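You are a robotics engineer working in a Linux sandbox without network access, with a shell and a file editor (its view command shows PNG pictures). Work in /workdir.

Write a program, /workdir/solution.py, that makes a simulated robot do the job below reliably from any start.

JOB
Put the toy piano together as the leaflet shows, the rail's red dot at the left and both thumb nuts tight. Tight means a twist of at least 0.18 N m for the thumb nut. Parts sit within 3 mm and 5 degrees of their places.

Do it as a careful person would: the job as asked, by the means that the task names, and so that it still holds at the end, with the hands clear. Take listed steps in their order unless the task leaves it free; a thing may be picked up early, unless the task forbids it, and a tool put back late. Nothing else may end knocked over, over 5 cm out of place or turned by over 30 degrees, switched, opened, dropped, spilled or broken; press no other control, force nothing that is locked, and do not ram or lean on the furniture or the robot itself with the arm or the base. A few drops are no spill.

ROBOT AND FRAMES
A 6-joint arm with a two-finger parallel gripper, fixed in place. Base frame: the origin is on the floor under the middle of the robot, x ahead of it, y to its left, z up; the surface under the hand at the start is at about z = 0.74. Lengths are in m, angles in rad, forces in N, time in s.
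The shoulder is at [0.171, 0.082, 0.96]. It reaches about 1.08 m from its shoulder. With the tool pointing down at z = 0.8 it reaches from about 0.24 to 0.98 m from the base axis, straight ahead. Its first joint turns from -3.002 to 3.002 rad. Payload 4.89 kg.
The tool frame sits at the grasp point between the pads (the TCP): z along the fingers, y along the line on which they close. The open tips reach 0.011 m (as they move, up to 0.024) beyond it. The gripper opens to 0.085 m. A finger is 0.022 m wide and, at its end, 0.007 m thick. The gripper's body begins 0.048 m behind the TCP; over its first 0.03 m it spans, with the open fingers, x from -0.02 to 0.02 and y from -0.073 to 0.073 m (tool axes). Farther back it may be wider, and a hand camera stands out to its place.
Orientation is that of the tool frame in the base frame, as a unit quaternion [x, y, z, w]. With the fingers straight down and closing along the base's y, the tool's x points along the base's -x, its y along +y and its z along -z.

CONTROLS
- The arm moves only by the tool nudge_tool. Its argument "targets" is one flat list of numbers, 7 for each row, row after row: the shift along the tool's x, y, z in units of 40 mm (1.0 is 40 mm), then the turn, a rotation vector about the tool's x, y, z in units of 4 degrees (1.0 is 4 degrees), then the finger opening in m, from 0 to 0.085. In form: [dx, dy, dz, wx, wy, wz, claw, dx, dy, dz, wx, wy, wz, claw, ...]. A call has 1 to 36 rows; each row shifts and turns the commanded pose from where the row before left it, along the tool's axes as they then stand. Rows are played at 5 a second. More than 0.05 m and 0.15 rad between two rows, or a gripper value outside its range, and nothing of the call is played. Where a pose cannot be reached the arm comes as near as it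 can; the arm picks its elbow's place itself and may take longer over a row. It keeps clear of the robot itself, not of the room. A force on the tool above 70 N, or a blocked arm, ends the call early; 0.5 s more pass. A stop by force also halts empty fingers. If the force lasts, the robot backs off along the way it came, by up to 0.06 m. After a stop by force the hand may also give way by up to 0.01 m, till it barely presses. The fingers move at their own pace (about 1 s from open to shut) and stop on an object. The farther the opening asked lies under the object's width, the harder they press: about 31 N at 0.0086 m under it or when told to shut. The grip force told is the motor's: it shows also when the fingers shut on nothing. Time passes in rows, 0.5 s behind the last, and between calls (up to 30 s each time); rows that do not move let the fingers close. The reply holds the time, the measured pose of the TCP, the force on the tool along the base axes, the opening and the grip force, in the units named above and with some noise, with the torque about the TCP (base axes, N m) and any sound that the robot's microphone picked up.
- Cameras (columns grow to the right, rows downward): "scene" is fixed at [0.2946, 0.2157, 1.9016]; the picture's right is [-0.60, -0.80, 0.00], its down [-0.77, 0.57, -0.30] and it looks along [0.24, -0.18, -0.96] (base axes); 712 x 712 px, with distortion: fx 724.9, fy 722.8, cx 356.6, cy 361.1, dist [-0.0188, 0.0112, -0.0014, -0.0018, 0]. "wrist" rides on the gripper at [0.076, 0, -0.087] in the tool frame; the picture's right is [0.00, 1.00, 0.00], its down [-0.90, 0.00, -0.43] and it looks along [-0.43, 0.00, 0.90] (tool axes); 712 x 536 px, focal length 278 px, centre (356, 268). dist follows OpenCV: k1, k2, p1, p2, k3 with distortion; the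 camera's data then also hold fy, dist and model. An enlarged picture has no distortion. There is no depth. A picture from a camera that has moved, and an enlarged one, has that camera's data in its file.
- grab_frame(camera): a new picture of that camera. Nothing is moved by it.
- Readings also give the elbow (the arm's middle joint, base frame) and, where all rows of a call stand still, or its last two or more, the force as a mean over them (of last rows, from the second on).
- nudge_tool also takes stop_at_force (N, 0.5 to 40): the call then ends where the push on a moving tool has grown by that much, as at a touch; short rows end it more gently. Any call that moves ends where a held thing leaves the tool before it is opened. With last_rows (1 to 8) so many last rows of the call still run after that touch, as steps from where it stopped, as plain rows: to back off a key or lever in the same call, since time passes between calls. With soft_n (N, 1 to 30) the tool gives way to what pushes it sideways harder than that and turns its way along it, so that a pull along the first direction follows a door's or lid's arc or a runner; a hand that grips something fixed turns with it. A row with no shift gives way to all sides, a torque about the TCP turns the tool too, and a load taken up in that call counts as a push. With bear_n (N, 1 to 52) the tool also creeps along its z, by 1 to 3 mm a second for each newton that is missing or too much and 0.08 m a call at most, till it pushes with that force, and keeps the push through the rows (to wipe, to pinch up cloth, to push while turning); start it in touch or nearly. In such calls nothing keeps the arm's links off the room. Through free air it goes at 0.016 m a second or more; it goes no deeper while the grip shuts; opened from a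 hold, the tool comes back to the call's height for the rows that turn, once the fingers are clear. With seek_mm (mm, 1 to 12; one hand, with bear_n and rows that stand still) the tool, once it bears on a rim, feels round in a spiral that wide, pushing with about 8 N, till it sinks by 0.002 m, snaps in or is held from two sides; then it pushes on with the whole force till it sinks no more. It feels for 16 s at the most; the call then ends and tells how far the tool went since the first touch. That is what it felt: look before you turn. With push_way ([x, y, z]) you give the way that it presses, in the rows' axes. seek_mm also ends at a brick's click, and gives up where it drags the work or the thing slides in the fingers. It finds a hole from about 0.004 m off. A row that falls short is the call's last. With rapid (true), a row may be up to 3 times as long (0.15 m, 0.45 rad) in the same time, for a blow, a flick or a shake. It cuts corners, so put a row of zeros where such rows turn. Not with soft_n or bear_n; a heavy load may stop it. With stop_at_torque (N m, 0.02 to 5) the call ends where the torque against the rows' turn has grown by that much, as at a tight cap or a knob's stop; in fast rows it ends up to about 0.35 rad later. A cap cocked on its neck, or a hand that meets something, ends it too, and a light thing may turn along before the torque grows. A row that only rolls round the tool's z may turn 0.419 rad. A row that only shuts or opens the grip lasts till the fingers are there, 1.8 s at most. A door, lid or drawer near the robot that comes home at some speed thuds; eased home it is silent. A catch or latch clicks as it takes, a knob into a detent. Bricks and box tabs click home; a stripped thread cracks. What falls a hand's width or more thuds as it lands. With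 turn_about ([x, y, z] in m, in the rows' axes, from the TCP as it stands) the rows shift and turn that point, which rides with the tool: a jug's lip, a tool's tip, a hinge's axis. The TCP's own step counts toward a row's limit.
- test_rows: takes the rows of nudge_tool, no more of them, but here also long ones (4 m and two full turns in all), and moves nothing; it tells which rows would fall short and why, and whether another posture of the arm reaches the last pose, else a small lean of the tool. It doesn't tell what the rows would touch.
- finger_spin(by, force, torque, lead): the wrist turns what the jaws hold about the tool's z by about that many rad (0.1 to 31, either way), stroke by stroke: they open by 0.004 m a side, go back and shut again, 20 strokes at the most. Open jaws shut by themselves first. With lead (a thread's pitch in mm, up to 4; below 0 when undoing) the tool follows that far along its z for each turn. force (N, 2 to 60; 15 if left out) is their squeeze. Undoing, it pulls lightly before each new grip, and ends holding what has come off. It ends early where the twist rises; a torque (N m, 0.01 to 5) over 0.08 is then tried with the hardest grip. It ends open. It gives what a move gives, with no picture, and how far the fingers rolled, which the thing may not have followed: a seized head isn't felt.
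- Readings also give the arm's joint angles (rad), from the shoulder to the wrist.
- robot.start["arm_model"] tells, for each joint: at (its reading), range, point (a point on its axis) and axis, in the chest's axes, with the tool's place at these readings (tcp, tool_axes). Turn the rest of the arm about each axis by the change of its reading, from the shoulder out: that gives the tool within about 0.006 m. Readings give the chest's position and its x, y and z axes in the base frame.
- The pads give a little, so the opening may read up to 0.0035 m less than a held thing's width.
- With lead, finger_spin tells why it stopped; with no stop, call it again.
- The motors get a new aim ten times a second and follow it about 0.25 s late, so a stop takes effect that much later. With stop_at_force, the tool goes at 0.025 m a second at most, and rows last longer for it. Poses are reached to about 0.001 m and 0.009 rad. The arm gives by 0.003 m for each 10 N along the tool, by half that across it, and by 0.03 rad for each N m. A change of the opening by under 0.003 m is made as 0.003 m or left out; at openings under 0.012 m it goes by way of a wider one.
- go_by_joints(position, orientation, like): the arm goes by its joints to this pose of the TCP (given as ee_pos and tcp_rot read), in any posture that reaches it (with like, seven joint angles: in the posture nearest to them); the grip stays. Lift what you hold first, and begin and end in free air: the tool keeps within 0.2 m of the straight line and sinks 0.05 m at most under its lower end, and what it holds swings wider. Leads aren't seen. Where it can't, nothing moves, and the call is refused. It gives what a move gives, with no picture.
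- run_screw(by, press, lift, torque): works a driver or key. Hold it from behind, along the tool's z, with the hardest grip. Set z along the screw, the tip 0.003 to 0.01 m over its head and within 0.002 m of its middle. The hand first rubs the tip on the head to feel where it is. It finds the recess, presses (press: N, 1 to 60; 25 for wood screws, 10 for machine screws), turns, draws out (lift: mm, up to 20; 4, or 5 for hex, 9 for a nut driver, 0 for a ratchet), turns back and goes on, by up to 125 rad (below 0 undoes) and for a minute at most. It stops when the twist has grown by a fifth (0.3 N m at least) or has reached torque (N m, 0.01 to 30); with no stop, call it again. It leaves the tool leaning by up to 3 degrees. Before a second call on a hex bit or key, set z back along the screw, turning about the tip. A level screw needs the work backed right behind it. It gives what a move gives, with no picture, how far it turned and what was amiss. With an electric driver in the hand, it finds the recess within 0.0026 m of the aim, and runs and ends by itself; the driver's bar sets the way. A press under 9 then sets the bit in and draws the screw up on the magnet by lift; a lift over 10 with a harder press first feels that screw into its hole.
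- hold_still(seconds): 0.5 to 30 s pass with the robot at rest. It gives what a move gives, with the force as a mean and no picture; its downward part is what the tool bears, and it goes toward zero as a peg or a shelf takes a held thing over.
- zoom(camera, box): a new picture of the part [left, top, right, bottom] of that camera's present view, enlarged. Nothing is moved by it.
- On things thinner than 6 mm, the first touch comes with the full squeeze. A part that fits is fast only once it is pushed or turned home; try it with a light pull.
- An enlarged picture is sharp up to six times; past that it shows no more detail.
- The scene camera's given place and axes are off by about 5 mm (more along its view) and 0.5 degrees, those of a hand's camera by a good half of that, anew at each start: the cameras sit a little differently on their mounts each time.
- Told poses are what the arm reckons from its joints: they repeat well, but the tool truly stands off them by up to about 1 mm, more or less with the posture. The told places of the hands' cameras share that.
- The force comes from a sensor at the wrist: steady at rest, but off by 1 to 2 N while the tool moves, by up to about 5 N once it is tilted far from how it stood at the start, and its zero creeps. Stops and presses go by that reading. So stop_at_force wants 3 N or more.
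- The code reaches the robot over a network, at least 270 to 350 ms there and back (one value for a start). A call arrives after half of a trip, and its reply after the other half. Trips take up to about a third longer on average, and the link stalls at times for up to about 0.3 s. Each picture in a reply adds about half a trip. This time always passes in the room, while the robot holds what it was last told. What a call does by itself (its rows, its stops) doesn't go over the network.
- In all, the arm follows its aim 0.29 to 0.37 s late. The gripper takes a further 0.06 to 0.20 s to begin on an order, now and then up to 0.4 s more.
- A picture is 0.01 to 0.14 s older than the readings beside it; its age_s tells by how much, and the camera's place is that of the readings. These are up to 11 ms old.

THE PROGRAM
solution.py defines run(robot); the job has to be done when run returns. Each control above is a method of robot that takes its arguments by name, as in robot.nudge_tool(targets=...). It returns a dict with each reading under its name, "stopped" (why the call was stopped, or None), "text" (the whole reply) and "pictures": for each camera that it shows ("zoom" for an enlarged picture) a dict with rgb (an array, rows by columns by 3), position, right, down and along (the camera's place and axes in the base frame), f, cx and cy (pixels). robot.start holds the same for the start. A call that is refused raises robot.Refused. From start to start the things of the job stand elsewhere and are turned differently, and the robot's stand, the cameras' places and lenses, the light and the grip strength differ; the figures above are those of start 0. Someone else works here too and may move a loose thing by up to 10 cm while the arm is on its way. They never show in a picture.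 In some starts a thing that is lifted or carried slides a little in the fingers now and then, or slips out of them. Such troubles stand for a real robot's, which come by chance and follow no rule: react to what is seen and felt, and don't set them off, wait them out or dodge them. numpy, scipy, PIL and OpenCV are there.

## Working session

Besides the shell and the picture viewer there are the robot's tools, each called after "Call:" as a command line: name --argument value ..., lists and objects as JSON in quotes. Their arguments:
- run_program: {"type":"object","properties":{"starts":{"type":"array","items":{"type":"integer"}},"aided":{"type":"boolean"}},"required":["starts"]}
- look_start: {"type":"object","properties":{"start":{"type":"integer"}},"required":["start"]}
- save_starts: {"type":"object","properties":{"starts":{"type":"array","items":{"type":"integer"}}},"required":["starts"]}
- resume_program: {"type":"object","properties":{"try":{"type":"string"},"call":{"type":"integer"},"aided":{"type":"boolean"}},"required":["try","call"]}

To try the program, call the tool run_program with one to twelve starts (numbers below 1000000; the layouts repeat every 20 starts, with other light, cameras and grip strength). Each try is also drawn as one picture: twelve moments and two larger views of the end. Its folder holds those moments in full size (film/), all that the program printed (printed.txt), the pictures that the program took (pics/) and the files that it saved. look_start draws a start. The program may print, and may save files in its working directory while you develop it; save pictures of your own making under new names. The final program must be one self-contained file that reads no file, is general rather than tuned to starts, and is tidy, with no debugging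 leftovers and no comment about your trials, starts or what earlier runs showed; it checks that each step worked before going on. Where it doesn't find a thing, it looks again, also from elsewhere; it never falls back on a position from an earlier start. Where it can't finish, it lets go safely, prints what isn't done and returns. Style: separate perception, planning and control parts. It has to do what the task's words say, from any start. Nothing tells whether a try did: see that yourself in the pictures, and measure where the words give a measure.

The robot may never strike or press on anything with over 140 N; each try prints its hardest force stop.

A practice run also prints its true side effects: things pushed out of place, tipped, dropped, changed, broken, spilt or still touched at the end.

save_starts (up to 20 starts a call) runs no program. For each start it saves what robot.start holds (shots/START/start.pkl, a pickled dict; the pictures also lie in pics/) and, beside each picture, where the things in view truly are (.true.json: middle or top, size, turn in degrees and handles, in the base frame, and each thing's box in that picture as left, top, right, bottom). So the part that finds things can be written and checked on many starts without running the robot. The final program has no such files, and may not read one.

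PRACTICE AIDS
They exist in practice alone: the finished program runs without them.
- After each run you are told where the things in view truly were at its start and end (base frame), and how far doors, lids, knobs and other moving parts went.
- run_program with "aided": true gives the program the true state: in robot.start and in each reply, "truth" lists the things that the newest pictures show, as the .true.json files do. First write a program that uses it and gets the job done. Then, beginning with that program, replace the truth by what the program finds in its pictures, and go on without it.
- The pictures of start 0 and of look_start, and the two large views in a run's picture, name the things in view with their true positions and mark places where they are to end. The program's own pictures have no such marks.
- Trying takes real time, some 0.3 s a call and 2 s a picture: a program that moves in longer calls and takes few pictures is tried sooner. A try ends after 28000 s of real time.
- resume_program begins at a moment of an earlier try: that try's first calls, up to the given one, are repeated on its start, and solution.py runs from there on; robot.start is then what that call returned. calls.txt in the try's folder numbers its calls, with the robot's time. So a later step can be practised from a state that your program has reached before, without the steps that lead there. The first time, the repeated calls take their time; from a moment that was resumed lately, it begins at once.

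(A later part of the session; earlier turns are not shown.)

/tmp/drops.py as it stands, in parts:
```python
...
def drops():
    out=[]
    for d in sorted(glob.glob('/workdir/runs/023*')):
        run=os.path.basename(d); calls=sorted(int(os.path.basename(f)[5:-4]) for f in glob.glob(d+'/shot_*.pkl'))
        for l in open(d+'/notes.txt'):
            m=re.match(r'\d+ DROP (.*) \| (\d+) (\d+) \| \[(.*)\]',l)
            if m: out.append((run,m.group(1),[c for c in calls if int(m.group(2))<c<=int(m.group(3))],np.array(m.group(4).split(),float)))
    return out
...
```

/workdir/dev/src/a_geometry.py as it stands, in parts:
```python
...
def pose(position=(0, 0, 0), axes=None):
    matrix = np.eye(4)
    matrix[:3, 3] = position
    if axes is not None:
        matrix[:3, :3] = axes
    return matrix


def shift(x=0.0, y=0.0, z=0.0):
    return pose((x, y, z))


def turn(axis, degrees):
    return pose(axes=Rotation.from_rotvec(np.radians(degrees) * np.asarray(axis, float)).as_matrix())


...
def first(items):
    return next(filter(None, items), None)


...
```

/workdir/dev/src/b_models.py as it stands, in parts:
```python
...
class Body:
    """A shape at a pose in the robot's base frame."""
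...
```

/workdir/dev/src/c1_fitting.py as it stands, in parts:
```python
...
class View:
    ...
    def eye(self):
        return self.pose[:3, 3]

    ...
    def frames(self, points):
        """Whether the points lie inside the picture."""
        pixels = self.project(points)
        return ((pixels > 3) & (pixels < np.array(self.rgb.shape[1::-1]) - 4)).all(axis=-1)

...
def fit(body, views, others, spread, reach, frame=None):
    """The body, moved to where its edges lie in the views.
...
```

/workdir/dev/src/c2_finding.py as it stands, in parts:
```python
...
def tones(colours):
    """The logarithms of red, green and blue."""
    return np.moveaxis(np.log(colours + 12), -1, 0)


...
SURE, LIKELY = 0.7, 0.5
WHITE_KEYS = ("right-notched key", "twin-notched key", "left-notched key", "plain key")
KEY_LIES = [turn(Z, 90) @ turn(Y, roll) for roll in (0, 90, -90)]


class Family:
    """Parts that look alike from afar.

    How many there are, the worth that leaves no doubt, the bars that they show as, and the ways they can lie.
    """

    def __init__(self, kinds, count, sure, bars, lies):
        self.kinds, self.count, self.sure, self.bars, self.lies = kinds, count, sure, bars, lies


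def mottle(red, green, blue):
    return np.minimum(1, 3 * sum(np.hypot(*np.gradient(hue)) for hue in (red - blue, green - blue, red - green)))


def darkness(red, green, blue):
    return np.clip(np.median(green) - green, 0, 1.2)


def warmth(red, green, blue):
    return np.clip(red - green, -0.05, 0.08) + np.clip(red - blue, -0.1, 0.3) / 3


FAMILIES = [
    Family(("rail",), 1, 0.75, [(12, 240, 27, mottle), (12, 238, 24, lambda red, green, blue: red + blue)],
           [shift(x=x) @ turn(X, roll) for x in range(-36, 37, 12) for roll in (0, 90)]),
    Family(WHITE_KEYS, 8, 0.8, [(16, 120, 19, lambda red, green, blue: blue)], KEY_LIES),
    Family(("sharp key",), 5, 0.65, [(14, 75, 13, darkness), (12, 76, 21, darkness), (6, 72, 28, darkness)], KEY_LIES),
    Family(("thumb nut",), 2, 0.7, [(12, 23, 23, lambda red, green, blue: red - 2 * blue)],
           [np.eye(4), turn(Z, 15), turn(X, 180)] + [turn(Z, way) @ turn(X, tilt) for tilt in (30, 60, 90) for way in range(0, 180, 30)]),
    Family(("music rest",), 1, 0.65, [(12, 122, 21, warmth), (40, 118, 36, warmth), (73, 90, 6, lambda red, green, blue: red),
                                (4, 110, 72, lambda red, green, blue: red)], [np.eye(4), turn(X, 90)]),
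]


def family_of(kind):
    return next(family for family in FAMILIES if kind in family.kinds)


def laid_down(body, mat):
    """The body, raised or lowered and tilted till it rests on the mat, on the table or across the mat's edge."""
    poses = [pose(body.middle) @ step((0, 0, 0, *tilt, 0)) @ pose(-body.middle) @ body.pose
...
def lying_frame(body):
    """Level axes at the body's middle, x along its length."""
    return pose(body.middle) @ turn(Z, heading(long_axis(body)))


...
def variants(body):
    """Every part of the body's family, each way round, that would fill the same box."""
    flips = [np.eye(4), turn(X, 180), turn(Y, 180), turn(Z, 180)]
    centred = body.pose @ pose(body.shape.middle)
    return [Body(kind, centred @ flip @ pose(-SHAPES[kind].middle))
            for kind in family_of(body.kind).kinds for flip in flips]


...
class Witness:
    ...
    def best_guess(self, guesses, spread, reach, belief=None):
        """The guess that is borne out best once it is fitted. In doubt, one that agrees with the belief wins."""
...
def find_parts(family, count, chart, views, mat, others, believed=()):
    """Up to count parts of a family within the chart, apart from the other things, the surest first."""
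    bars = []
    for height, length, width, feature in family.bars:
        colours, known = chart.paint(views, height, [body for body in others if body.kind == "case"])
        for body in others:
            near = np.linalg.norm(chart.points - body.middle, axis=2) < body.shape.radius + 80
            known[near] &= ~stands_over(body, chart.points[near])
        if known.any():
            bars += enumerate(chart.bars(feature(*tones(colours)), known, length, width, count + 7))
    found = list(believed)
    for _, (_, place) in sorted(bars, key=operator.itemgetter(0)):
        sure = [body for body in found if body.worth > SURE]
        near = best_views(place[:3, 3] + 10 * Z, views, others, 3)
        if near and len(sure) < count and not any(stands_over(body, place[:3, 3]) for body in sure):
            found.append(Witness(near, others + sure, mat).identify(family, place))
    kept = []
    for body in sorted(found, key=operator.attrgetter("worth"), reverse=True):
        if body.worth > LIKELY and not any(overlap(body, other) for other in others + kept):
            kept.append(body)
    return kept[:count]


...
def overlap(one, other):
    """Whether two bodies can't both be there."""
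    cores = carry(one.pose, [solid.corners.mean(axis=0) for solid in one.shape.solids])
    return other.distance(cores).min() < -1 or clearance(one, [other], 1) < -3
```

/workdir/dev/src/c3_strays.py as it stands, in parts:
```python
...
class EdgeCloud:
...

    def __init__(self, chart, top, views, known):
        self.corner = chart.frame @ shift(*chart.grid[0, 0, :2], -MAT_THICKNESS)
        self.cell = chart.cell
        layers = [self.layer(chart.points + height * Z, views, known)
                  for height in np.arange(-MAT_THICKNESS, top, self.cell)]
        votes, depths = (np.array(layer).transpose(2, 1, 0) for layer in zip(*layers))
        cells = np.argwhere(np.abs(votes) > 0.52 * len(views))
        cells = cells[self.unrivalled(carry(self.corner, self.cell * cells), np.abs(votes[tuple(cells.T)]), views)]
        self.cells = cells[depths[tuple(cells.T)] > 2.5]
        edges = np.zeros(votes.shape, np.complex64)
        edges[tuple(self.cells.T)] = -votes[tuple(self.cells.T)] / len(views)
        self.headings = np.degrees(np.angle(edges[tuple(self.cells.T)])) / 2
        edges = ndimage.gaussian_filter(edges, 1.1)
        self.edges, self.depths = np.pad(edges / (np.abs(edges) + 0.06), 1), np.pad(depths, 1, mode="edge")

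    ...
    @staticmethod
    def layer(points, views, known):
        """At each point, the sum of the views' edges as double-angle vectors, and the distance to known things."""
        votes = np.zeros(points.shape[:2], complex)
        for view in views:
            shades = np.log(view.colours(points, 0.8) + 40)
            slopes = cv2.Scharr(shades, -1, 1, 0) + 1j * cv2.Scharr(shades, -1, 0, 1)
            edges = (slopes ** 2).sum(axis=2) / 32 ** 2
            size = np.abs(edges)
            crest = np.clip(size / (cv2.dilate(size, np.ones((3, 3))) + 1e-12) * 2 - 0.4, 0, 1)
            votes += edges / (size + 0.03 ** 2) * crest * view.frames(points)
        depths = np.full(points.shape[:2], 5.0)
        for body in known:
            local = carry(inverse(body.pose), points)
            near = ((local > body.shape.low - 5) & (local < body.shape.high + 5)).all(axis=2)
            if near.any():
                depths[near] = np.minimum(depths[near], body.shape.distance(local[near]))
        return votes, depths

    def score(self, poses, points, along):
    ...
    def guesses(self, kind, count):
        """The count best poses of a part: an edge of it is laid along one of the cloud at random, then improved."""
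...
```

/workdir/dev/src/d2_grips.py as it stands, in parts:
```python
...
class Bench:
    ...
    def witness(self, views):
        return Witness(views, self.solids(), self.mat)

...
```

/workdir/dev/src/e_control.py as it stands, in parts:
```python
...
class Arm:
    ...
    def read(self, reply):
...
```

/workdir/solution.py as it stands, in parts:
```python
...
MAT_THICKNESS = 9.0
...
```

```bash
cd /workdir; cp -r dev/src backup/src_06; cat /tmp/r24.sh /tmp/t24.py; cat /tmp/drops.py; cat dev/lib.py; cat dev/summ.py; nproc
```

```text
A=(); B=(); k=0; for i in "$@"; do if (( k++ % 2 )); then A+=($i); else B+=($i); fi; done
export OMP_NUM_THREADS=1 OPENBLAS_NUM_THREADS=1
(python3 /tmp/t24.py a ${A[@]} > /tmp/o0.txt 2>&1 & python3 /tmp/t24.py b ${B[@]} > /tmp/o1.txt 2>&1; wait); cat /tmp/o0.txt /tmp/o1.txt | sort -n
python3 - "$@" <<'P'
import sys,numpy as np
from PIL import Image
ims=[np.array(Image.open(f'/tmp/st_{i}.png')) for i in sys.argv[1:]]; ims+=[ims[0]*0]*(-len(ims)%4)
Image.fromarray(np.vstack([np.hstack(ims[k:k+4]) for k in range(0,len(ims),4)])).save('/tmp/v.png')
P
exec(open('/tmp/drops.py').read().split("if __name__")[0])
D=drops(); tag=sys.argv[1]
for i in map(int,sys.argv[2:]):
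    run,kind,cs,sc=D[i]; S=[shot(run,c) for c in cs]; b=S[0][0]; views=[v for _,v in S]
    ground=b.case.pose@pose(sc*(1,1,0)); chart=Chart(ground,(-130,130),(-130,130),1.25); t=time.time()
    known=[x for x in b.obstacles() if x.kind!='leaflet']
    C=EdgeCloud(chart,80,views,known); t1=time.time()-t; G=C.guesses(kind,12); t2=time.time()-t-t1
    W=b.witness(views); F=[]
    for g in G:
        f=fit(g,views,W.others,(2,2,2,5,3,3),5,lying_frame(g)); f.worth=W.worth(f); F.append(f)
    best=max(F,key=lambda f:f.worth); best=W.best_guess([best],(1.5,1.5,1.5,3,2,2),4)
    print(i,kind[:5],len(C.cells),f'{t1:.0f} {t2:.0f} {time.time()-t-t1-t2:.0f}',np.array([f.worth for f in F]).round(2),best.kind[:5],round(best.worth,2),best.pose[2,:3].round(1),flush=True)
    v=views[len(views)//2]; im=cv2.resize(overlay(v,[best],b.solids()),(398,300)); cv2.putText(im,f'{i} {kind[:5]} {best.worth:.2f}',(3,15),0,.5,(255,255,0),1)
    Image.fromarray(im).save(f'/tmp/st_{i}.png')
exec(open('/workdir/dev/lib.py').read())
import re
def drops():
    out=[]
    for d in sorted(glob.glob('/workdir/runs/023*')):
        run=os.path.basename(d); calls=sorted(int(os.path.basename(f)[5:-4]) for f in glob.glob(d+'/shot_*.pkl'))
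        for l in open(d+'/notes.txt'):
            m=re.match(r'\d+ DROP (.*) \| (\d+) (\d+) \| \[(.*)\]',l)
            if m: out.append((run,m.group(1),[c for c in calls if int(m.group(2))<c<=int(m.group(3))],np.array(m.group(4).split(),float)))
    return out
if __name__=='__main__':
    D=drops(); print(len(D)); ims=[]
    for i,(run,kind,cs,sc) in enumerate(D):
        b,v=shot(run,cs[len(cs)//2]); u=v.project(carry(b.case.pose,sc*(1,1,0)+(0,0,20))).astype(int); r=int(105/v.pixel_size(carry(b.case.pose,sc*(1,1,0))))
        im=cv2.resize(cv2.getRectSubPix(v.rgb,(2*r,2*r),(float(u[0]),float(u[1]))),(250,250),interpolation=cv2.INTER_AREA)
        cv2.putText(im,f'{i} {run[-3:]} {kind[:5]}',(3,15),0,.5,(255,255,0),1); ims.append(im)
    sheet(ims[:24],6,'/tmp/v.png'); sheet(ims[24:],6,'/tmp/v1.png')
import glob,json,sys,time,pickle,os
from PIL import Image
exec(compile(''.join(open(f).read() for f in sorted(glob.glob('/workdir/dev/src/[a-f]*.py'))),'lib','exec'))
np.set_printoptions(suppress=True,precision=2,linewidth=170)
def loadpic(path):
    d=json.load(open(path[:-4]+'.json')); d['rgb']=np.array(Image.open(path).convert('RGB')); return d
def truth(k):
    out={}
    for f in glob.glob(f'/workdir/shots/{k%20}/pics/*.true.json'):
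        for t in json.load(open(f))['things']: out[tuple(t['centre'])]=t
    return list(out.values())
def true_case(k):
    t=[t for t in truth(k) if 'case' in t['name']][0]
    return Body('case',shift(t['centre'][0]*1000,t['centre'][1]*1000,t['foot_top_z'][0]*1000)@turn(Z,t['yaw']))
def overlay(view,bodies,others=(),scale=1,crop=None):
    im=cv2.resize(view.rgb,None,fx=scale,fy=scale,interpolation=cv2.INTER_CUBIC)
    for b in bodies:
        t=Trace(b,view,[o for o in others if o is not b],3.0)
        s=t.strength[:,15:18].max(1) if len(t.points) else []
        for u,q in zip(view.project(t.points),s):
            cv2.circle(im,tuple((((u+.5)*scale-.5)*16).astype(int)),14,(0,255,255) if q>.3 else (255,0,255),-1,cv2.LINE_AA,4)
    return im
def sheet(ims,cols,path):
    h=max(i.shape[0] for i in ims);w=max(i.shape[1] for i in ims)
    m=np.zeros((h*((len(ims)+cols-1)//cols),w*cols,3),np.uint8)
    for k,i in enumerate(ims):
        if i.ndim==2: i=np.dstack([i]*3)
        m[k//cols*h:k//cols*h+i.shape[0],k%cols*w:k%cols*w+i.shape[1]]=i
    Image.fromarray(m).save(path)
def survey_data(k):
    d=[d for d in sorted(glob.glob(f'/workdir/runs/*_start{k}')) if os.path.exists(d+'/cal.pkl') or os.path.exists(d+'/state_survey.pkl')][-1]; lens=Lens()
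    if os.path.exists(d+'/cal.pkl'): C,lens.offset,_=pickle.load(open(d+'/cal.pkl','rb'))
    else: s=pickle.load(open(d+'/state_survey.pkl','rb')); C,lens.offset=s['case'][1],s['lens']
    return Body('case',C),[View(loadpic(f),85.1,lens) for f in sorted(glob.glob(d+'/pics/*zoom.png'))[:17]]
def picpath(run,call):
    d=glob.glob(f'/workdir/runs/{run}*')[0] if not run.startswith('/') else run
    calls=sorted(int(os.path.basename(f)[5:-4]) for f in glob.glob(d+'/shot_*.pkl'))
    fs=sorted(glob.glob(d+'/pics/*.png'),key=lambda f:int(os.path.basename(f).split('_')[0])); fs=[f for f in fs if not os.path.basename(f).startswith('000')]
    return fs[len(fs)-len(calls)+calls.index(call)]
def state(run,name):
    d=glob.glob(f'/workdir/runs/{run}*')[0]
    s=pickle.load(open(f'{d}/state_{name}.pkl','rb')) if isinstance(name,str) else pickle.load(open(f'{d}/shot_{name}.pkl','rb'))
    def B(t):
        if t is None: return None
        b=Body(t[0],t[1]); b.worth=t[2]; return b
    b=Bench(); b.case=B(s['case']); b.mat=B(s['mat']); b.stand=B(s['stand']); b.loose=[B(x) for x in s['loose']]; [b.add_seated(*t) for t in s['seated']]
    b.lens=Lens(); b.lens.offset=s['lens']; b.load=B(s['load']); b.width=s['width']; b.opening=s['width'] or s['arm']['opening']
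    b.kin=Kinematics.__new__(Kinematics); b.kin.__dict__.update(s['kin']); b.arm=s['arm']; return b
def shot(run,call):
    b=state(run,call); return b,View(loadpic(picpath(run,call)),b.opening,b.lens)
import sys,glob,re,os
for d in sorted(glob.glob(f'/workdir/runs/{sys.argv[1]}*')):
    if not os.path.exists(d+'/notes.txt'): continue
    L=open(d+'/notes.txt').read().split('\n'); print('##',os.path.basename(d),open(d+'/printed.txt').read().strip().split('\n')[-1][:90])
    step='';tries={};out=[]
    for l in L:
        m=re.match(r'(\d+) == (.*)',l)
        if m: step=m.group(2).replace('white key ','W').replace('sharp key ','S').replace(' thumb nut','').replace('music ',''); tries[step]=0
        if '  low' in l: tries[step]+=1
        if 'SETBACK' in l or 'SOUND' in l or 'again' in l and 'case again' not in l or 'STOP' in l and 'as much as was asked' not in l and 'torque' not in l and 'left the tool' not in l: out.append(f'   {step}: '+re.sub(' +',' ',l)[:120])
    print('  tries',' '.join(f'{k}:{v}' for k,v in tries.items() if v!=1))
    print('\n'.join(out[:int(sys.argv[2]) if len(sys.argv)>2 else 12]))
2
```

```bash
cd /workdir; python3 - <<'E'
import re
p='dev/src/c3_strays.py'; s=open(p).read()
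s=s.replace('''    def __init__(self, chart, top, views, known):
        self.corner = chart.frame @ shift(*chart.grid[0, 0, :2], -MAT_THICKNESS)
        self.cell = chart.cell
        layers = [self.layer(chart.points + height * Z, views, known)
''','''    def __init__(self, chart, top, views, known, hue):
        self.corner = chart.frame @ shift(*chart.grid[0, 0, :2], -MAT_THICKNESS)
        self.cell = chart.cell
        layers = [self.layer(chart.points + height * Z, views, known, hue)
''')
s=s.replace('''    def layer(points, views, known):
        """At each point, the sum of the views' edges as double-angle vectors, and the distance to known things."""
        votes = np.zeros(points.shape[:2], complex)
        for view in views:
            shades = np.log(view.colours(points, 0.8) + 40)
''','''    def layer(points, views, known, hue):
        """At each point, the sum of the views' edges as double-angle vectors, and the distance to known things."""
        votes, objections = np.zeros(points.shape[:2], complex), np.zeros(points.shape[:2])
        for view in views:
            colours, framed = view.colours(points, 0.8), view.frames(points)
            objections += framed & ~ndimage.maximum_filter(hue(*tones(colours)), 5)
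            shades = np.log(colours + 40)
''')
s=s.replace("crest * view.frames(points)\n","crest * framed\n")
s=s.replace("        return votes, depths\n","        return votes * (objections <= len(views) // 4), depths\n")
open(p,'w').write(s)
E
cat > /tmp/hues.py <<'E'
HUES={'white':lambda r,g,b:(g>4.75)&(abs(r-g-0.04)<0.09)&(abs(g-b-0.07)<0.12),
'sharp':lambda r,g,b:(g<4.15)&(abs(r-g)<0.35),
'nut':lambda r,g,b:(g-b>0.55)&(r-g<0.7),
'any':lambda r,g,b:(abs(r-g-0.1)<0.2)&(g>4.4)}
def hue_of(kind): return HUES['white' if kind in WHITE_KEYS else 'sharp' if 'sharp' in kind else 'nut' if 'nut' in kind else 'any']
E
sed -i "s/C=EdgeCloud(chart,80,views,known)/C=EdgeCloud(chart,80,views,known,hue_of(kind))/; s/^D=drops()/exec(open('\/tmp\/hues.py').read()); D=drops()/" /tmp/t24.py
time bash /tmp/r24.sh 1 2 6 8 13 18 37 43 7 21 24 28 30 44 5 25
```

```text
1 plain 2322 8 3 3 [0.74 0.97 0.53 0.66 0.32 0.37 0.42 0.31 0.33 0.33 0.35 0.55] plain 0.97 [ 0. -0.  1.]
2 sharp 991 8 2 2 [0.5  0.7  0.7  0.49 0.28 0.23 0.33 0.24 0.46 0.28 0.28 0.4 ] sharp 0.7 [-1.  0. -0.]
5 left- 2912 6 2 4 [0.93 0.45 0.35 0.51 0.37 0.3  0.27 0.3  0.24 0.26 0.36 0.34] left- 0.93 [0. 0. 1.]
6 plain 2698 7 2 4 [0.32 0.27 0.23 0.26 0.87 0.45 0.2  0.65 0.3  0.34 0.21 0.29] plain 0.87 [ 0. -0.  1.]
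7 sharp 2043 8 2 2 [0.26 0.22 0.25 0.28 0.07 0.23 0.28 0.26 0.21 0.28 0.31 0.26] sharp 0.31 [0.2 0.  1. ]
8 thumb 365 7 2 4 [0.69 0.68 0.69 0.68 0.67 0.68 0.68 0.67 0.66 0.69 0.68 0.66] thumb 0.69 [-0.  0. -1.]
13 sharp 1148 7 2 2 [0.79 0.33 0.44 0.44 0.08 0.11 0.41 0.34 0.4  0.09 0.35 0.34] sharp 0.79 [-0.  0.  1.]
18 sharp 1614 7 2 2 [0.75 0.75 0.65 0.33 0.32 0.32 0.63 0.17 0.34 0.32 0.34 0.33] sharp 0.76 [ 0. -0. -1.]
21 sharp 1382 8 2 3 [0.66 0.33 0.37 0.33 0.29 0.37 0.38 0.28 0.36 0.31 0.29 0.32] sharp 0.66 [0.7 0.  0.7]
24 right 1312 8 2 4 [0.82 0.28 0.34 0.25 0.35 0.38 0.22 0.44 0.52 0.29 0.37 0.12] right 0.82 [-0.5 -0.1  0.9]
25 plain 1852 6 2 3 [0.63 0.93 0.48 0.71 0.29 0.27 0.93 0.19 0.26 0.48 0.38 0.96] plain 0.96 [ 0. -0.  1.]
28 sharp 1947 8 2 5 [0.2  0.41 0.36 0.36 0.29 0.28 0.27 0.27 0.29 0.35 0.28 0.24] sharp 0.41 [-0.7 -0.   0.7]
30 plain 1256 7 2 4 [0.26 0.67 0.24 0.29 0.27 0.28 0.3  0.43 0.23 0.2  0.48 0.25] plain 0.92 [-0.  0.  1.]
37 left- 1869 8 2 3 [ 0.96 -0.06  0.07 -0.13 -0.19 -0.2  -0.2   0.05 -0.11 -0.11 -0.01 -0.16] left- 0.96 [-0. -0.  1.]
43 plain 1163 7 2 4 [0.71 0.56 0.61 0.34 0.86 0.4  0.32 0.37 0.43 0.51 0.32 0.37] plain 0.86 [0.8 0.  0.6]
44 sharp 1468 7 2 1 [ 0.21  0.2   0.18 -0.08  0.24 -0.18 -0.09  0.01 -0.17 -0.17 -0.05 -0.09] sharp 0.25 [-1.   0.   0.2]
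real	1m45.139s
user	3m14.320s
sys	0m8.020s
```

View /tmp/v.png

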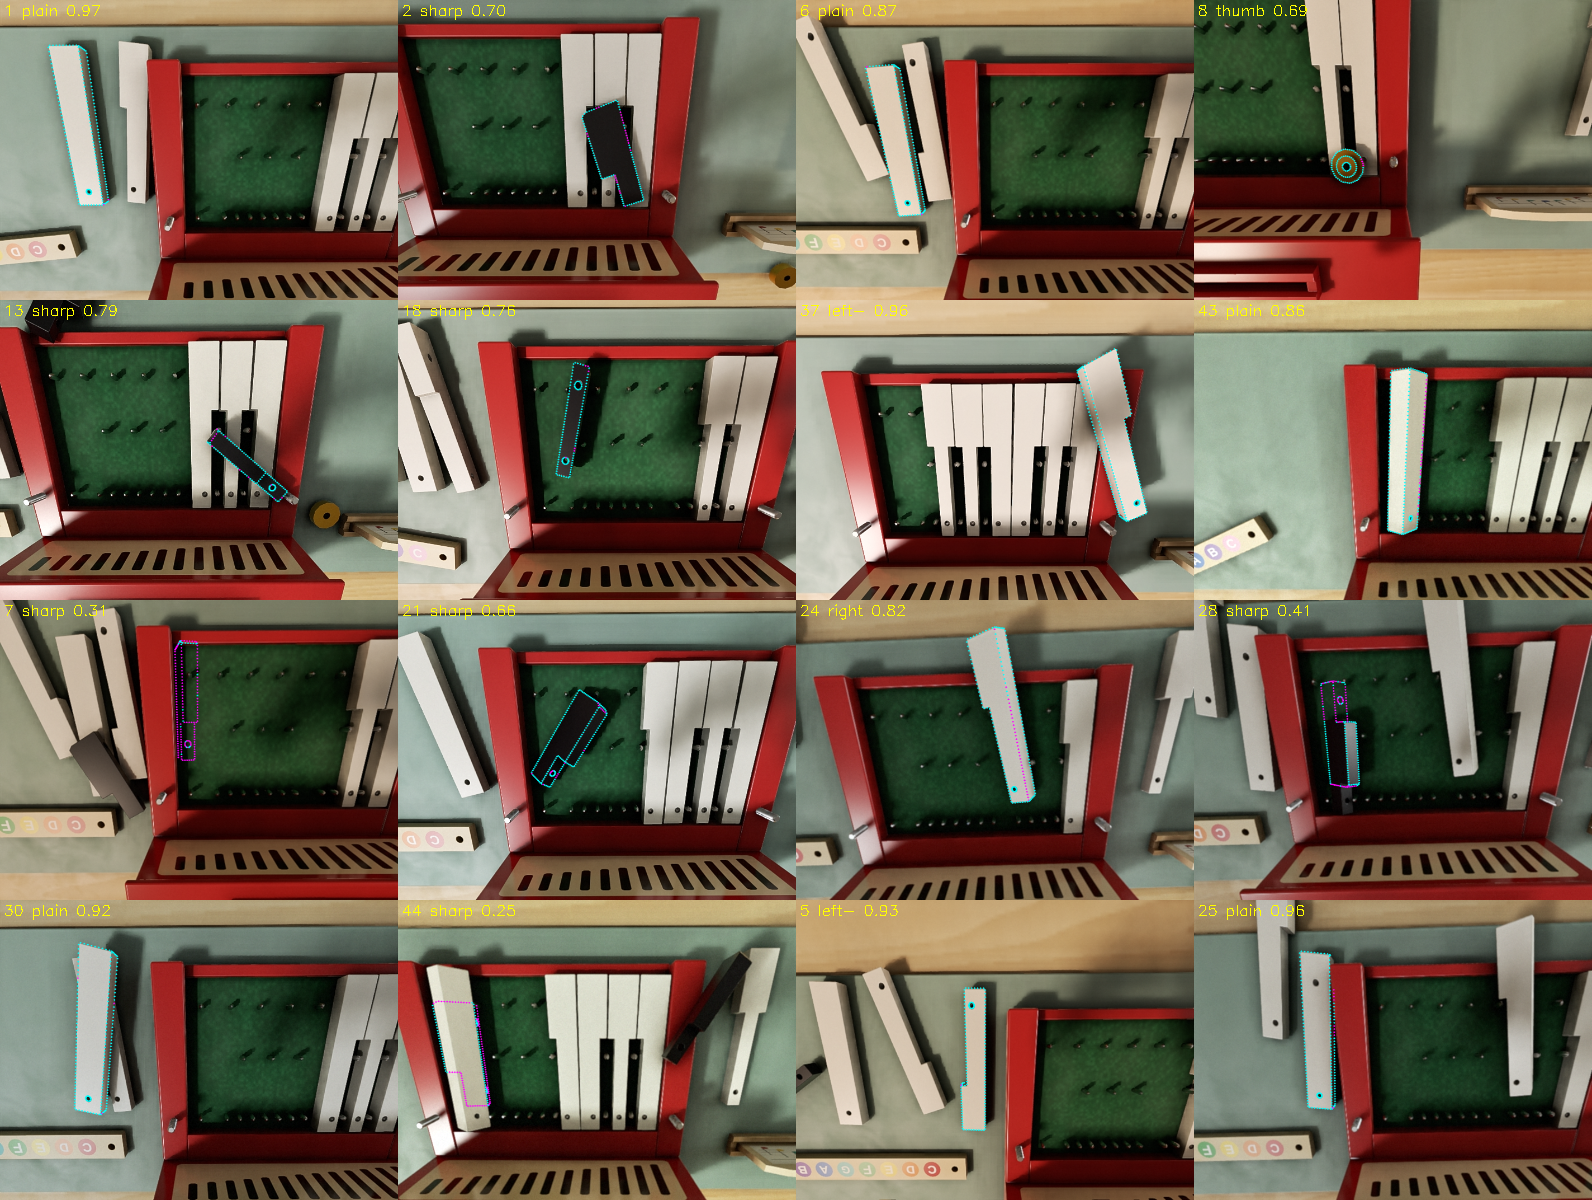

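```bash
cd /workdir; python3 - <<'E'
exec(open('/tmp/drops.py').read().split("if __name__")[0])
print([(i,d[1][:5],d[3].round()) for i,d in enumerate(drops()) if d[1][:5] in('sharp','thumb','rail','music')])
E
sed -i "s/^'sharp'.*/'sharp':lambda r,g,b:(g<4.6)\&(abs(r-g-0.08)<0.22),/" /tmp/hues.py; time bash /tmp/r24.sh 2 7 13 18 21 28 44 8
```

```text
[(2, 'sharp', array([-50., -13., 103.])), (3, 'thumb', array([-115.,   18.,  153.])), (4, 'sharp', array([ 23., -13.,  74.])), (7, 'sharp', array([ 75., -16., 105.])), (8, 'thumb', array([-108.,   13.,   97.])), (9, 'sharp', array([ 98., -12., 104.])), (11, 'sharp', array([  4., -48.,  73.])), (12, 'thumb', array([-107.,   12.,  152.])), (13, 'sharp', array([-33., -14., 106.])), (16, 'sharp', array([-78., -15., 103.])), (17, 'thumb', array([-108.,   13.,  122.])), (18, 'sharp', array([ 37., -24.,  73.])), (21, 'sharp', array([ 34., -31.,  74.])), (22, 'thumb', array([-111.,   16.,  154.])), (23, 'sharp', array([-80., -76.,  70.])), (26, 'sharp', array([-54., -48.,  71.])), (27, 'thumb', array([-102.,   10.,  152.])), (28, 'sharp', array([ 25., -12., 104.])), (31, 'sharp', array([291., -72.,  71.])), (32, 'thumb', array([-107.,   13.,  123.])), (34, 'sharp', array([-62., -11., 129.])), (35, 'thumb', array([-107.,   13.,  123.])), (36, 'sharp', array([336., -60., 103.])), (39, 'sharp', array([-102.,  -19.,  106.])), (40, 'thumb', array([-106.,   13.,  123.])), (41, 'sharp', array([ 75., -44.,  72.])), (44, 'sharp', array([-40., -34.,  73.])), (45, 'thumb', array([-106.,   12.,  123.])), (46, 'sharp', array([110., -23., 104.]))]
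2 sharp 1581 7 3 2 [0.51 0.7  0.45 0.7  0.4  0.16 0.02 0.23 0.03 0.12 0.26 0.29] sharp 0.7 [-1.  0. -0.]
7 sharp 2639 7 3 2 [ 0.34  0.32  0.67  0.2   0.34  0.35  0.21  0.21  0.28 -0.19  0.22  0.33] sharp 0.67 [-1.  0.  0.]
8 thumb 365 7 2 4 [0.69 0.68 0.69 0.68 0.67 0.68 0.68 0.67 0.66 0.69 0.68 0.66] thumb 0.69 [-0.  0. -1.]
13 sharp 1764 8 3 2 [0.79 0.41 0.43 0.11 0.28 0.43 0.12 0.25 0.31 0.23 0.22 0.36] sharp 0.79 [-0.  0.  1.]
18 sharp 2263 8 2 2 [0.75 0.65 0.63 0.75 0.33 0.32 0.34 0.31 0.75 0.33 0.34 0.35] sharp 0.76 [ 0. -0. -1.]
21 sharp 2033 8 3 2 [0.66 0.35 0.34 0.37 0.32 0.33 0.38 0.2  0.34 0.29 0.29 0.29] sharp 0.66 [0.7 0.  0.7]
28 sharp 2926 8 3 6 [ 0.37  0.41  0.18  0.3   0.31  0.25  0.28  0.24  0.27  0.27  0.36 -0.2 ] sharp 0.41 [-0.7 -0.   0.7]
44 sharp 3004 8 3 1 [ 0.19  0.25  0.17 -0.1   0.26 -0.16  0.18 -0.2  -0.06  0.31 -0.06 -0.09] sharp 0.36 [-0.8  0.   0.5]
real	0m56.112s
user	1m39.427s
sys	0m5.910s
```

View /tmp/v.png

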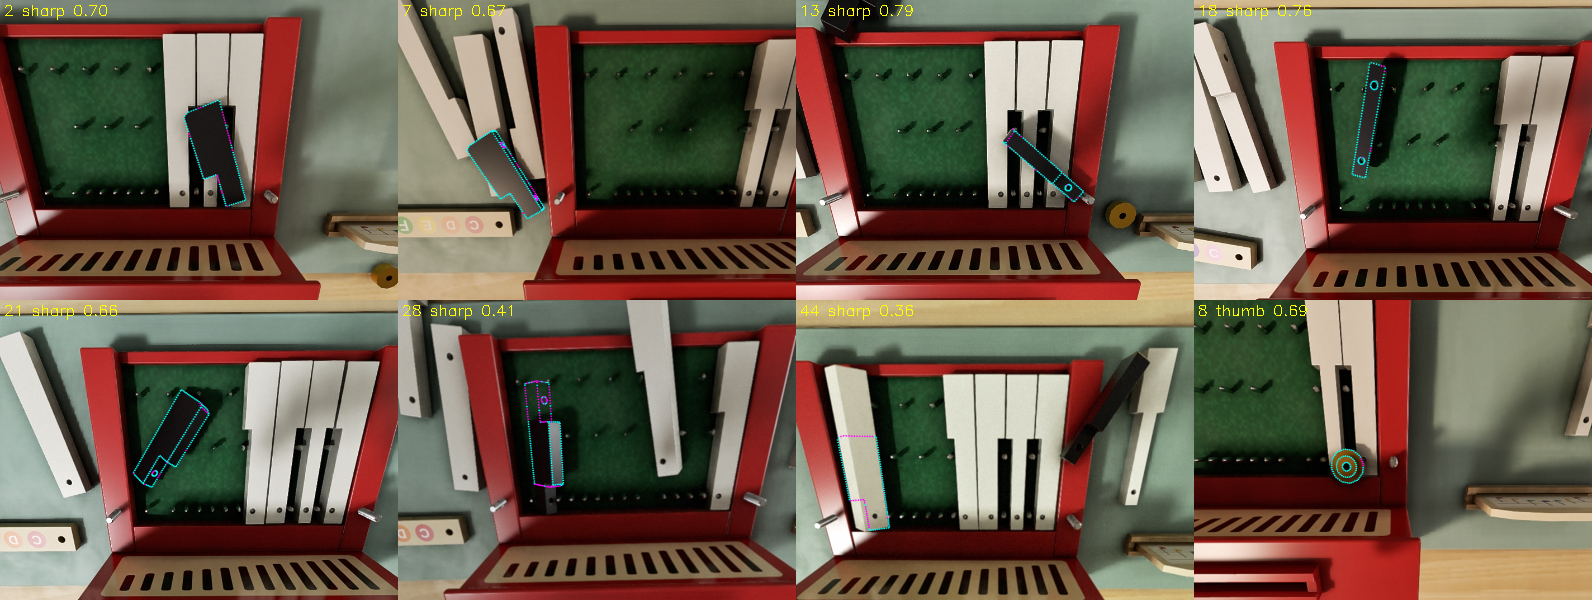

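```bash
cd /workdir; python3 - <<'E'
p='dev/src/c2_finding.py'; s=open(p).read()
old=s[s.index('class Family:'):s.index('def family_of')]
new='''class Family:
    """Parts that look alike from afar.

    How many there are, the worth that leaves no doubt, which tones they may have, the ways they can lie,
    and the bars that they show as: (height, length, width, feature).
    """

    def __init__(self, kinds, count, sure, hue, lies, bars):
        self.kinds, self.count, self.sure, self.hue, self.lies, self.bars = kinds, count, sure, hue, lies, bars


def mottle(red, green, blue):
    return np.minimum(1, 3 * sum(np.hypot(*np.gradient(hue)) for hue in (red - blue, green - blue, red - green)))


def darkness(red, green, blue):
    return np.clip(np.median(green) - green, 0, 1.2)


def warmth(red, green, blue):
    return np.clip(red - green, -0.05, 0.08) + np.clip(red - blue, -0.1, 0.3) / 3


def blend(*shares):
    """The feature that is a weighted sum of the three tones."""
    return lambda *colour: np.tensordot(shares, colour, 1)


def is_ivory(red, green, blue):
    return (green > 4.6) & (abs(red - green - 0.04) < 0.1) & (abs(green - blue - 0.07) < 0.13)


def is_black(red, green, blue):
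    return (green < 4.6) & (abs(red - green - 0.08) < 0.22)


def is_brass(red, green, blue):
    return (green - blue > 0.55) & (red - green < 0.7)


def is_wood(red, green, blue):
    return (green > 4.4) & (abs(red - green - 0.1) < 0.2)


RAIL_LIES = [shift(x=x) @ turn(X, roll) for x in range(-36, 37, 12) for roll in (0, 90)]
KEY_LIES = [turn(Z, 90) @ turn(Y, roll) for roll in (0, 90, -90)]
NUT_LIES = [np.eye(4), turn(Z, 15), turn(X, 180)] + [turn(Z, way) @ turn(X, tilt)
                                                     for tilt in (30, 60, 90) for way in range(0, 180, 30)]
FAMILIES = [
    Family(("rail",), 1, 0.75, is_wood, RAIL_LIES, [(12, 240, 27, mottle), (12, 238, 24, blend(1, 0, 1))]),
    Family(WHITE_KEYS, 8, 0.8, is_ivory, KEY_LIES, [(16, 120, 19, blend(0, 0, 1))]),
    Family(("sharp key",), 5, 0.65, is_black, KEY_LIES,
           [(14, 75, 13, darkness), (12, 76, 21, darkness), (6, 72, 28, darkness)]),
    Family(("thumb nut",), 2, 0.7, is_brass, NUT_LIES, [(12, 23, 23, blend(1, 0, -2))]),
    Family(("music rest",), 1, 0.65, is_wood, [np.eye(4), turn(X, 90)],
           [(12, 122, 21, warmth), (40, 118, 36, warmth), (73, 90, 6, blend(1, 0, 0)), (4, 110, 72, blend(1, 0, 0))]),
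]


'''
s=s.replace(old,new).replace('KEY_LIES = [turn(Z, 90) @ turn(Y, roll) for roll in (0, 90, -90)]\n\n\nclass Family','\n\nclass Family')
s=s.replace('''    kept = []
    for body in sorted(found, key=operator.attrgetter("worth"), reverse=True):
        if body.worth > LIKELY and not any(overlap(body, other) for other in others + kept):
            kept.append(body)
    return kept[:count]
''','''    return credible(found, others)[:count]


def credible(bodies, others):
    """Those of the bodies that can all be there among the others, the surest first."""
    kept = []
    for body in sorted(bodies, key=operator.attrgetter("worth"), reverse=True):
        if body.worth > LIKELY and not any(overlap(body, other) for other in others + kept):
            kept.append(body)
    return kept
''')
open(p,'w').write(s)
p='dev/src/c3_strays.py'; s=open(p).read()
s+='''

def find_stray(family, kinds, cloud, witness):
    """As a list, the part of one of these kinds that explains the cloud best, if any does so well."""
    def fitted(guess):
        body = fit(guess, witness.views, witness.others, (2, 2, 2, 5, 3, 3), 5, lying_frame(guess))
        body.worth = witness.worth(body)
        return body

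    worth = operator.attrgetter("worth")
    best = max((fitted(guess) for kind in kinds for guess in cloud.guesses(kind, 12)), key=worth, default=None)
    if best is None:
        return []
    if best.worth < family.sure:
        lengthwise = np.eye(3)[(best.shape.high - best.shape.low).argmax()] * best.shape.radius
        best = max([best] + [fitted(Body(rival.kind, rival.pose @ pose(share * lengthwise)))
                             for rival in variants(best) if rival.kind == best.kind
                             for share in (-0.65, -0.3, 0.3, 0.65)], key=worth)
    best = witness.best_guess([best], (1.5, 1.5, 1.5, 3, 2, 2), 4)
    return [best] * int(best.worth > 0.58)
'''
open(p,'w').write(s)
E
grep -n "KEY_LIES\|^SURE\|^WHITE_KEYS" dev/src/c2_finding.py; sed -n 78,90p dev/src/c2_finding.py; cat dev/x7.py | head -120
```

```text
86:SURE, LIKELY = 0.7, 0.5
87:WHITE_KEYS = ("right-notched key", "twin-notched key", "left-notched key", "plain key")
135:KEY_LIES = [turn(Z, 90) @ turn(Y, roll) for roll in (0, 90, -90)]
140:    Family(WHITE_KEYS, 8, 0.8, is_ivory, KEY_LIES, [(16, 120, 19, blend(0, 0, 1))]),
141:    Family(("sharp key",), 5, 0.65, is_black, KEY_LIES,
    colours, known = chart.paint(views, 0, [case])
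    red, green, blue = tones(colours)
    coolness = np.where(known, np.clip((green + blue) / 2 - red, -0.3, 0), -0.3 * ~stands_over(case, chart.points))
    size = (SHAPES["mat"].high - SHAPES["mat"].low)[:2] / chart.cell
    middle = chart.points.reshape(-1, 3)[cv2.blur(coolness, tuple(size.astype(int))).argmax()]
    return fit(Body("mat", pose(middle, case.pose[:3, :3])), views, [case], (10, 10, 0.3, 0.02, 0.02, 2), 24)


SURE, LIKELY = 0.7, 0.5
WHITE_KEYS = ("right-notched key", "twin-notched key", "left-notched key", "plain key")


class Family:

import random as _random
def drop_on_route(job, legs, chooser):
    """Plays the route and opens the fingers at a chosen row, then goes on for two rows."""
    arm, c = job.arm, job.carrier
    rows, start = [], arm.tool
    for leg in legs: rows += arm.paced(start, leg, 0.7); start = leg[-1]
    k = chooser([carry(inverse(job.bench.case.pose), Body(c.load.kind, r @ c.load.pose).middle) for r in rows])
    rows = (rows + rows[-1:] * 2)[:k + 2]; k = max(0, k - 2)
    arm.hold = None
    arm.play(rows, [arm.claw] * k + [c.width + 8] * (len(rows) - k))
    scene = c.held.middle; c.load = c.width = None
    c.rise(50, 0.5)
    return scene
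def drag_test(job, part):
    arm, c, bench = job.arm, job.carrier, job.bench
    top = part.middle.copy(); top[2] = part.corners[:, 2].max()
    facing = heading(bench.case.pose[:3, 1]); tool = hanging(top + tip_reach(0) * Z, facing)
    c.go(raised(tool, 40), 0.0); arm.grip(0)
    arm.feel(raised(tool, 4), 4, 4); arm.feel(raised(tool, -4), 3, 1); note('touch', difference(tool, arm.tool), arm.force)
    way = 30 * bench.case.pose[:3, 1] if part.kind != 'thumb nut' else -30 * bench.case.pose[:3, 1]
    arm.play(between(arm.tool, pose(way) @ arm.tool, 10), bear_n=4); note('dragged', difference(tool, arm.tool), arm.force)
    c.rise(60, 0.5); arm.grip(85); old = part.pose; job.scout.inspect(part.middle + way / 2, 50)
    new = min((b for b in bench.loose if b.kind == part.kind), key=lambda b: np.linalg.norm(b.middle - part.middle - way))
    note('DRAG', part.kind, carry(pose(axes=bench.case.pose[:3, :3].T), new.middle - part.middle), difference(old, new.pose)[3:])
def run(robot):
    robot = Counting(robot); R = _random.Random(int(abs(robot.start['pictures']['scene']['position'][0]) * 1e5))
    job = Job(robot); job.scout.find_piano(); job.take_stock(1); dump(job.carrier, 'survey')
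    bench, c = job.bench, job.carrier
    try:
        kind = R.choice(['white', 'white', 'sharp key', 'thumb nut'])
        parts = [b for b in bench.loose if (b.kind == kind or kind == 'white' and b.kind in WHITE_KEYS) and b.pose[2, 2] > .99]
        drag_test(job, max(parts, key=lambda b: clearance(b, [o for o in bench.solids() if o is not b], 40) - 30 * (b.corners[:, 2].min() < bench.case.pose[2, 3] - 4)))
    except Exception as e: note('drag failed', repr(e))
    n = R.choice([2, 3, 4, 5, 6])
    for name, kind, place in STEPS[:n]:
        note('==', name)
        if not job.carry_out(kind, place): break
    for index in (n, 7, R.choice([8, 9, 10]), 14, R.choice([11, 12])):
        name, kind, place = STEPS[index]; note('== drop', name)
        try:
            job.fitter.fetch(bench.seat(kind, raised(place, 12 * (kind == 'thumb nut'))))
            target = bench.case.pose @ place @ shift(z=insertion(kind)[1] + 12 + 14 * (index > n) + 14 * (index == 14) * 0) @ inverse(c.load.pose)
            legs = c.router.route(job.arm.tool, job.arm.joints, target, c.width, bench.obstacles(), c.load)
            def chooser(ps):
                inside = [k for k, p in enumerate(ps) if abs(p[0]) < 135]
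                xs = [ps[k][0] for k in inside]; x = R.uniform(min(xs), max(xs))
                return min(inside, key=lambda k: abs(ps[k][0] - x))
            scene = drop_on_route(job, legs, chooser)
            ground = bench.case.pose @ pose(carry(inverse(bench.case.pose), scene) * (1, 1, 0))
            first_call = CALLS[0]
            c.views_around(carry(ground, prism(ring(0, 0, 120), [25], 2)), 250, Scout.FIVE_SIDES)
            note('DROP', kind, '|', first_call, CALLS[0], '|', carry(inverse(bench.case.pose), scene))
        except Setback as e:
            note('SETBACK', e)
            try: job.free_hand()
            except Setback: pass
    job.withdraw()
```

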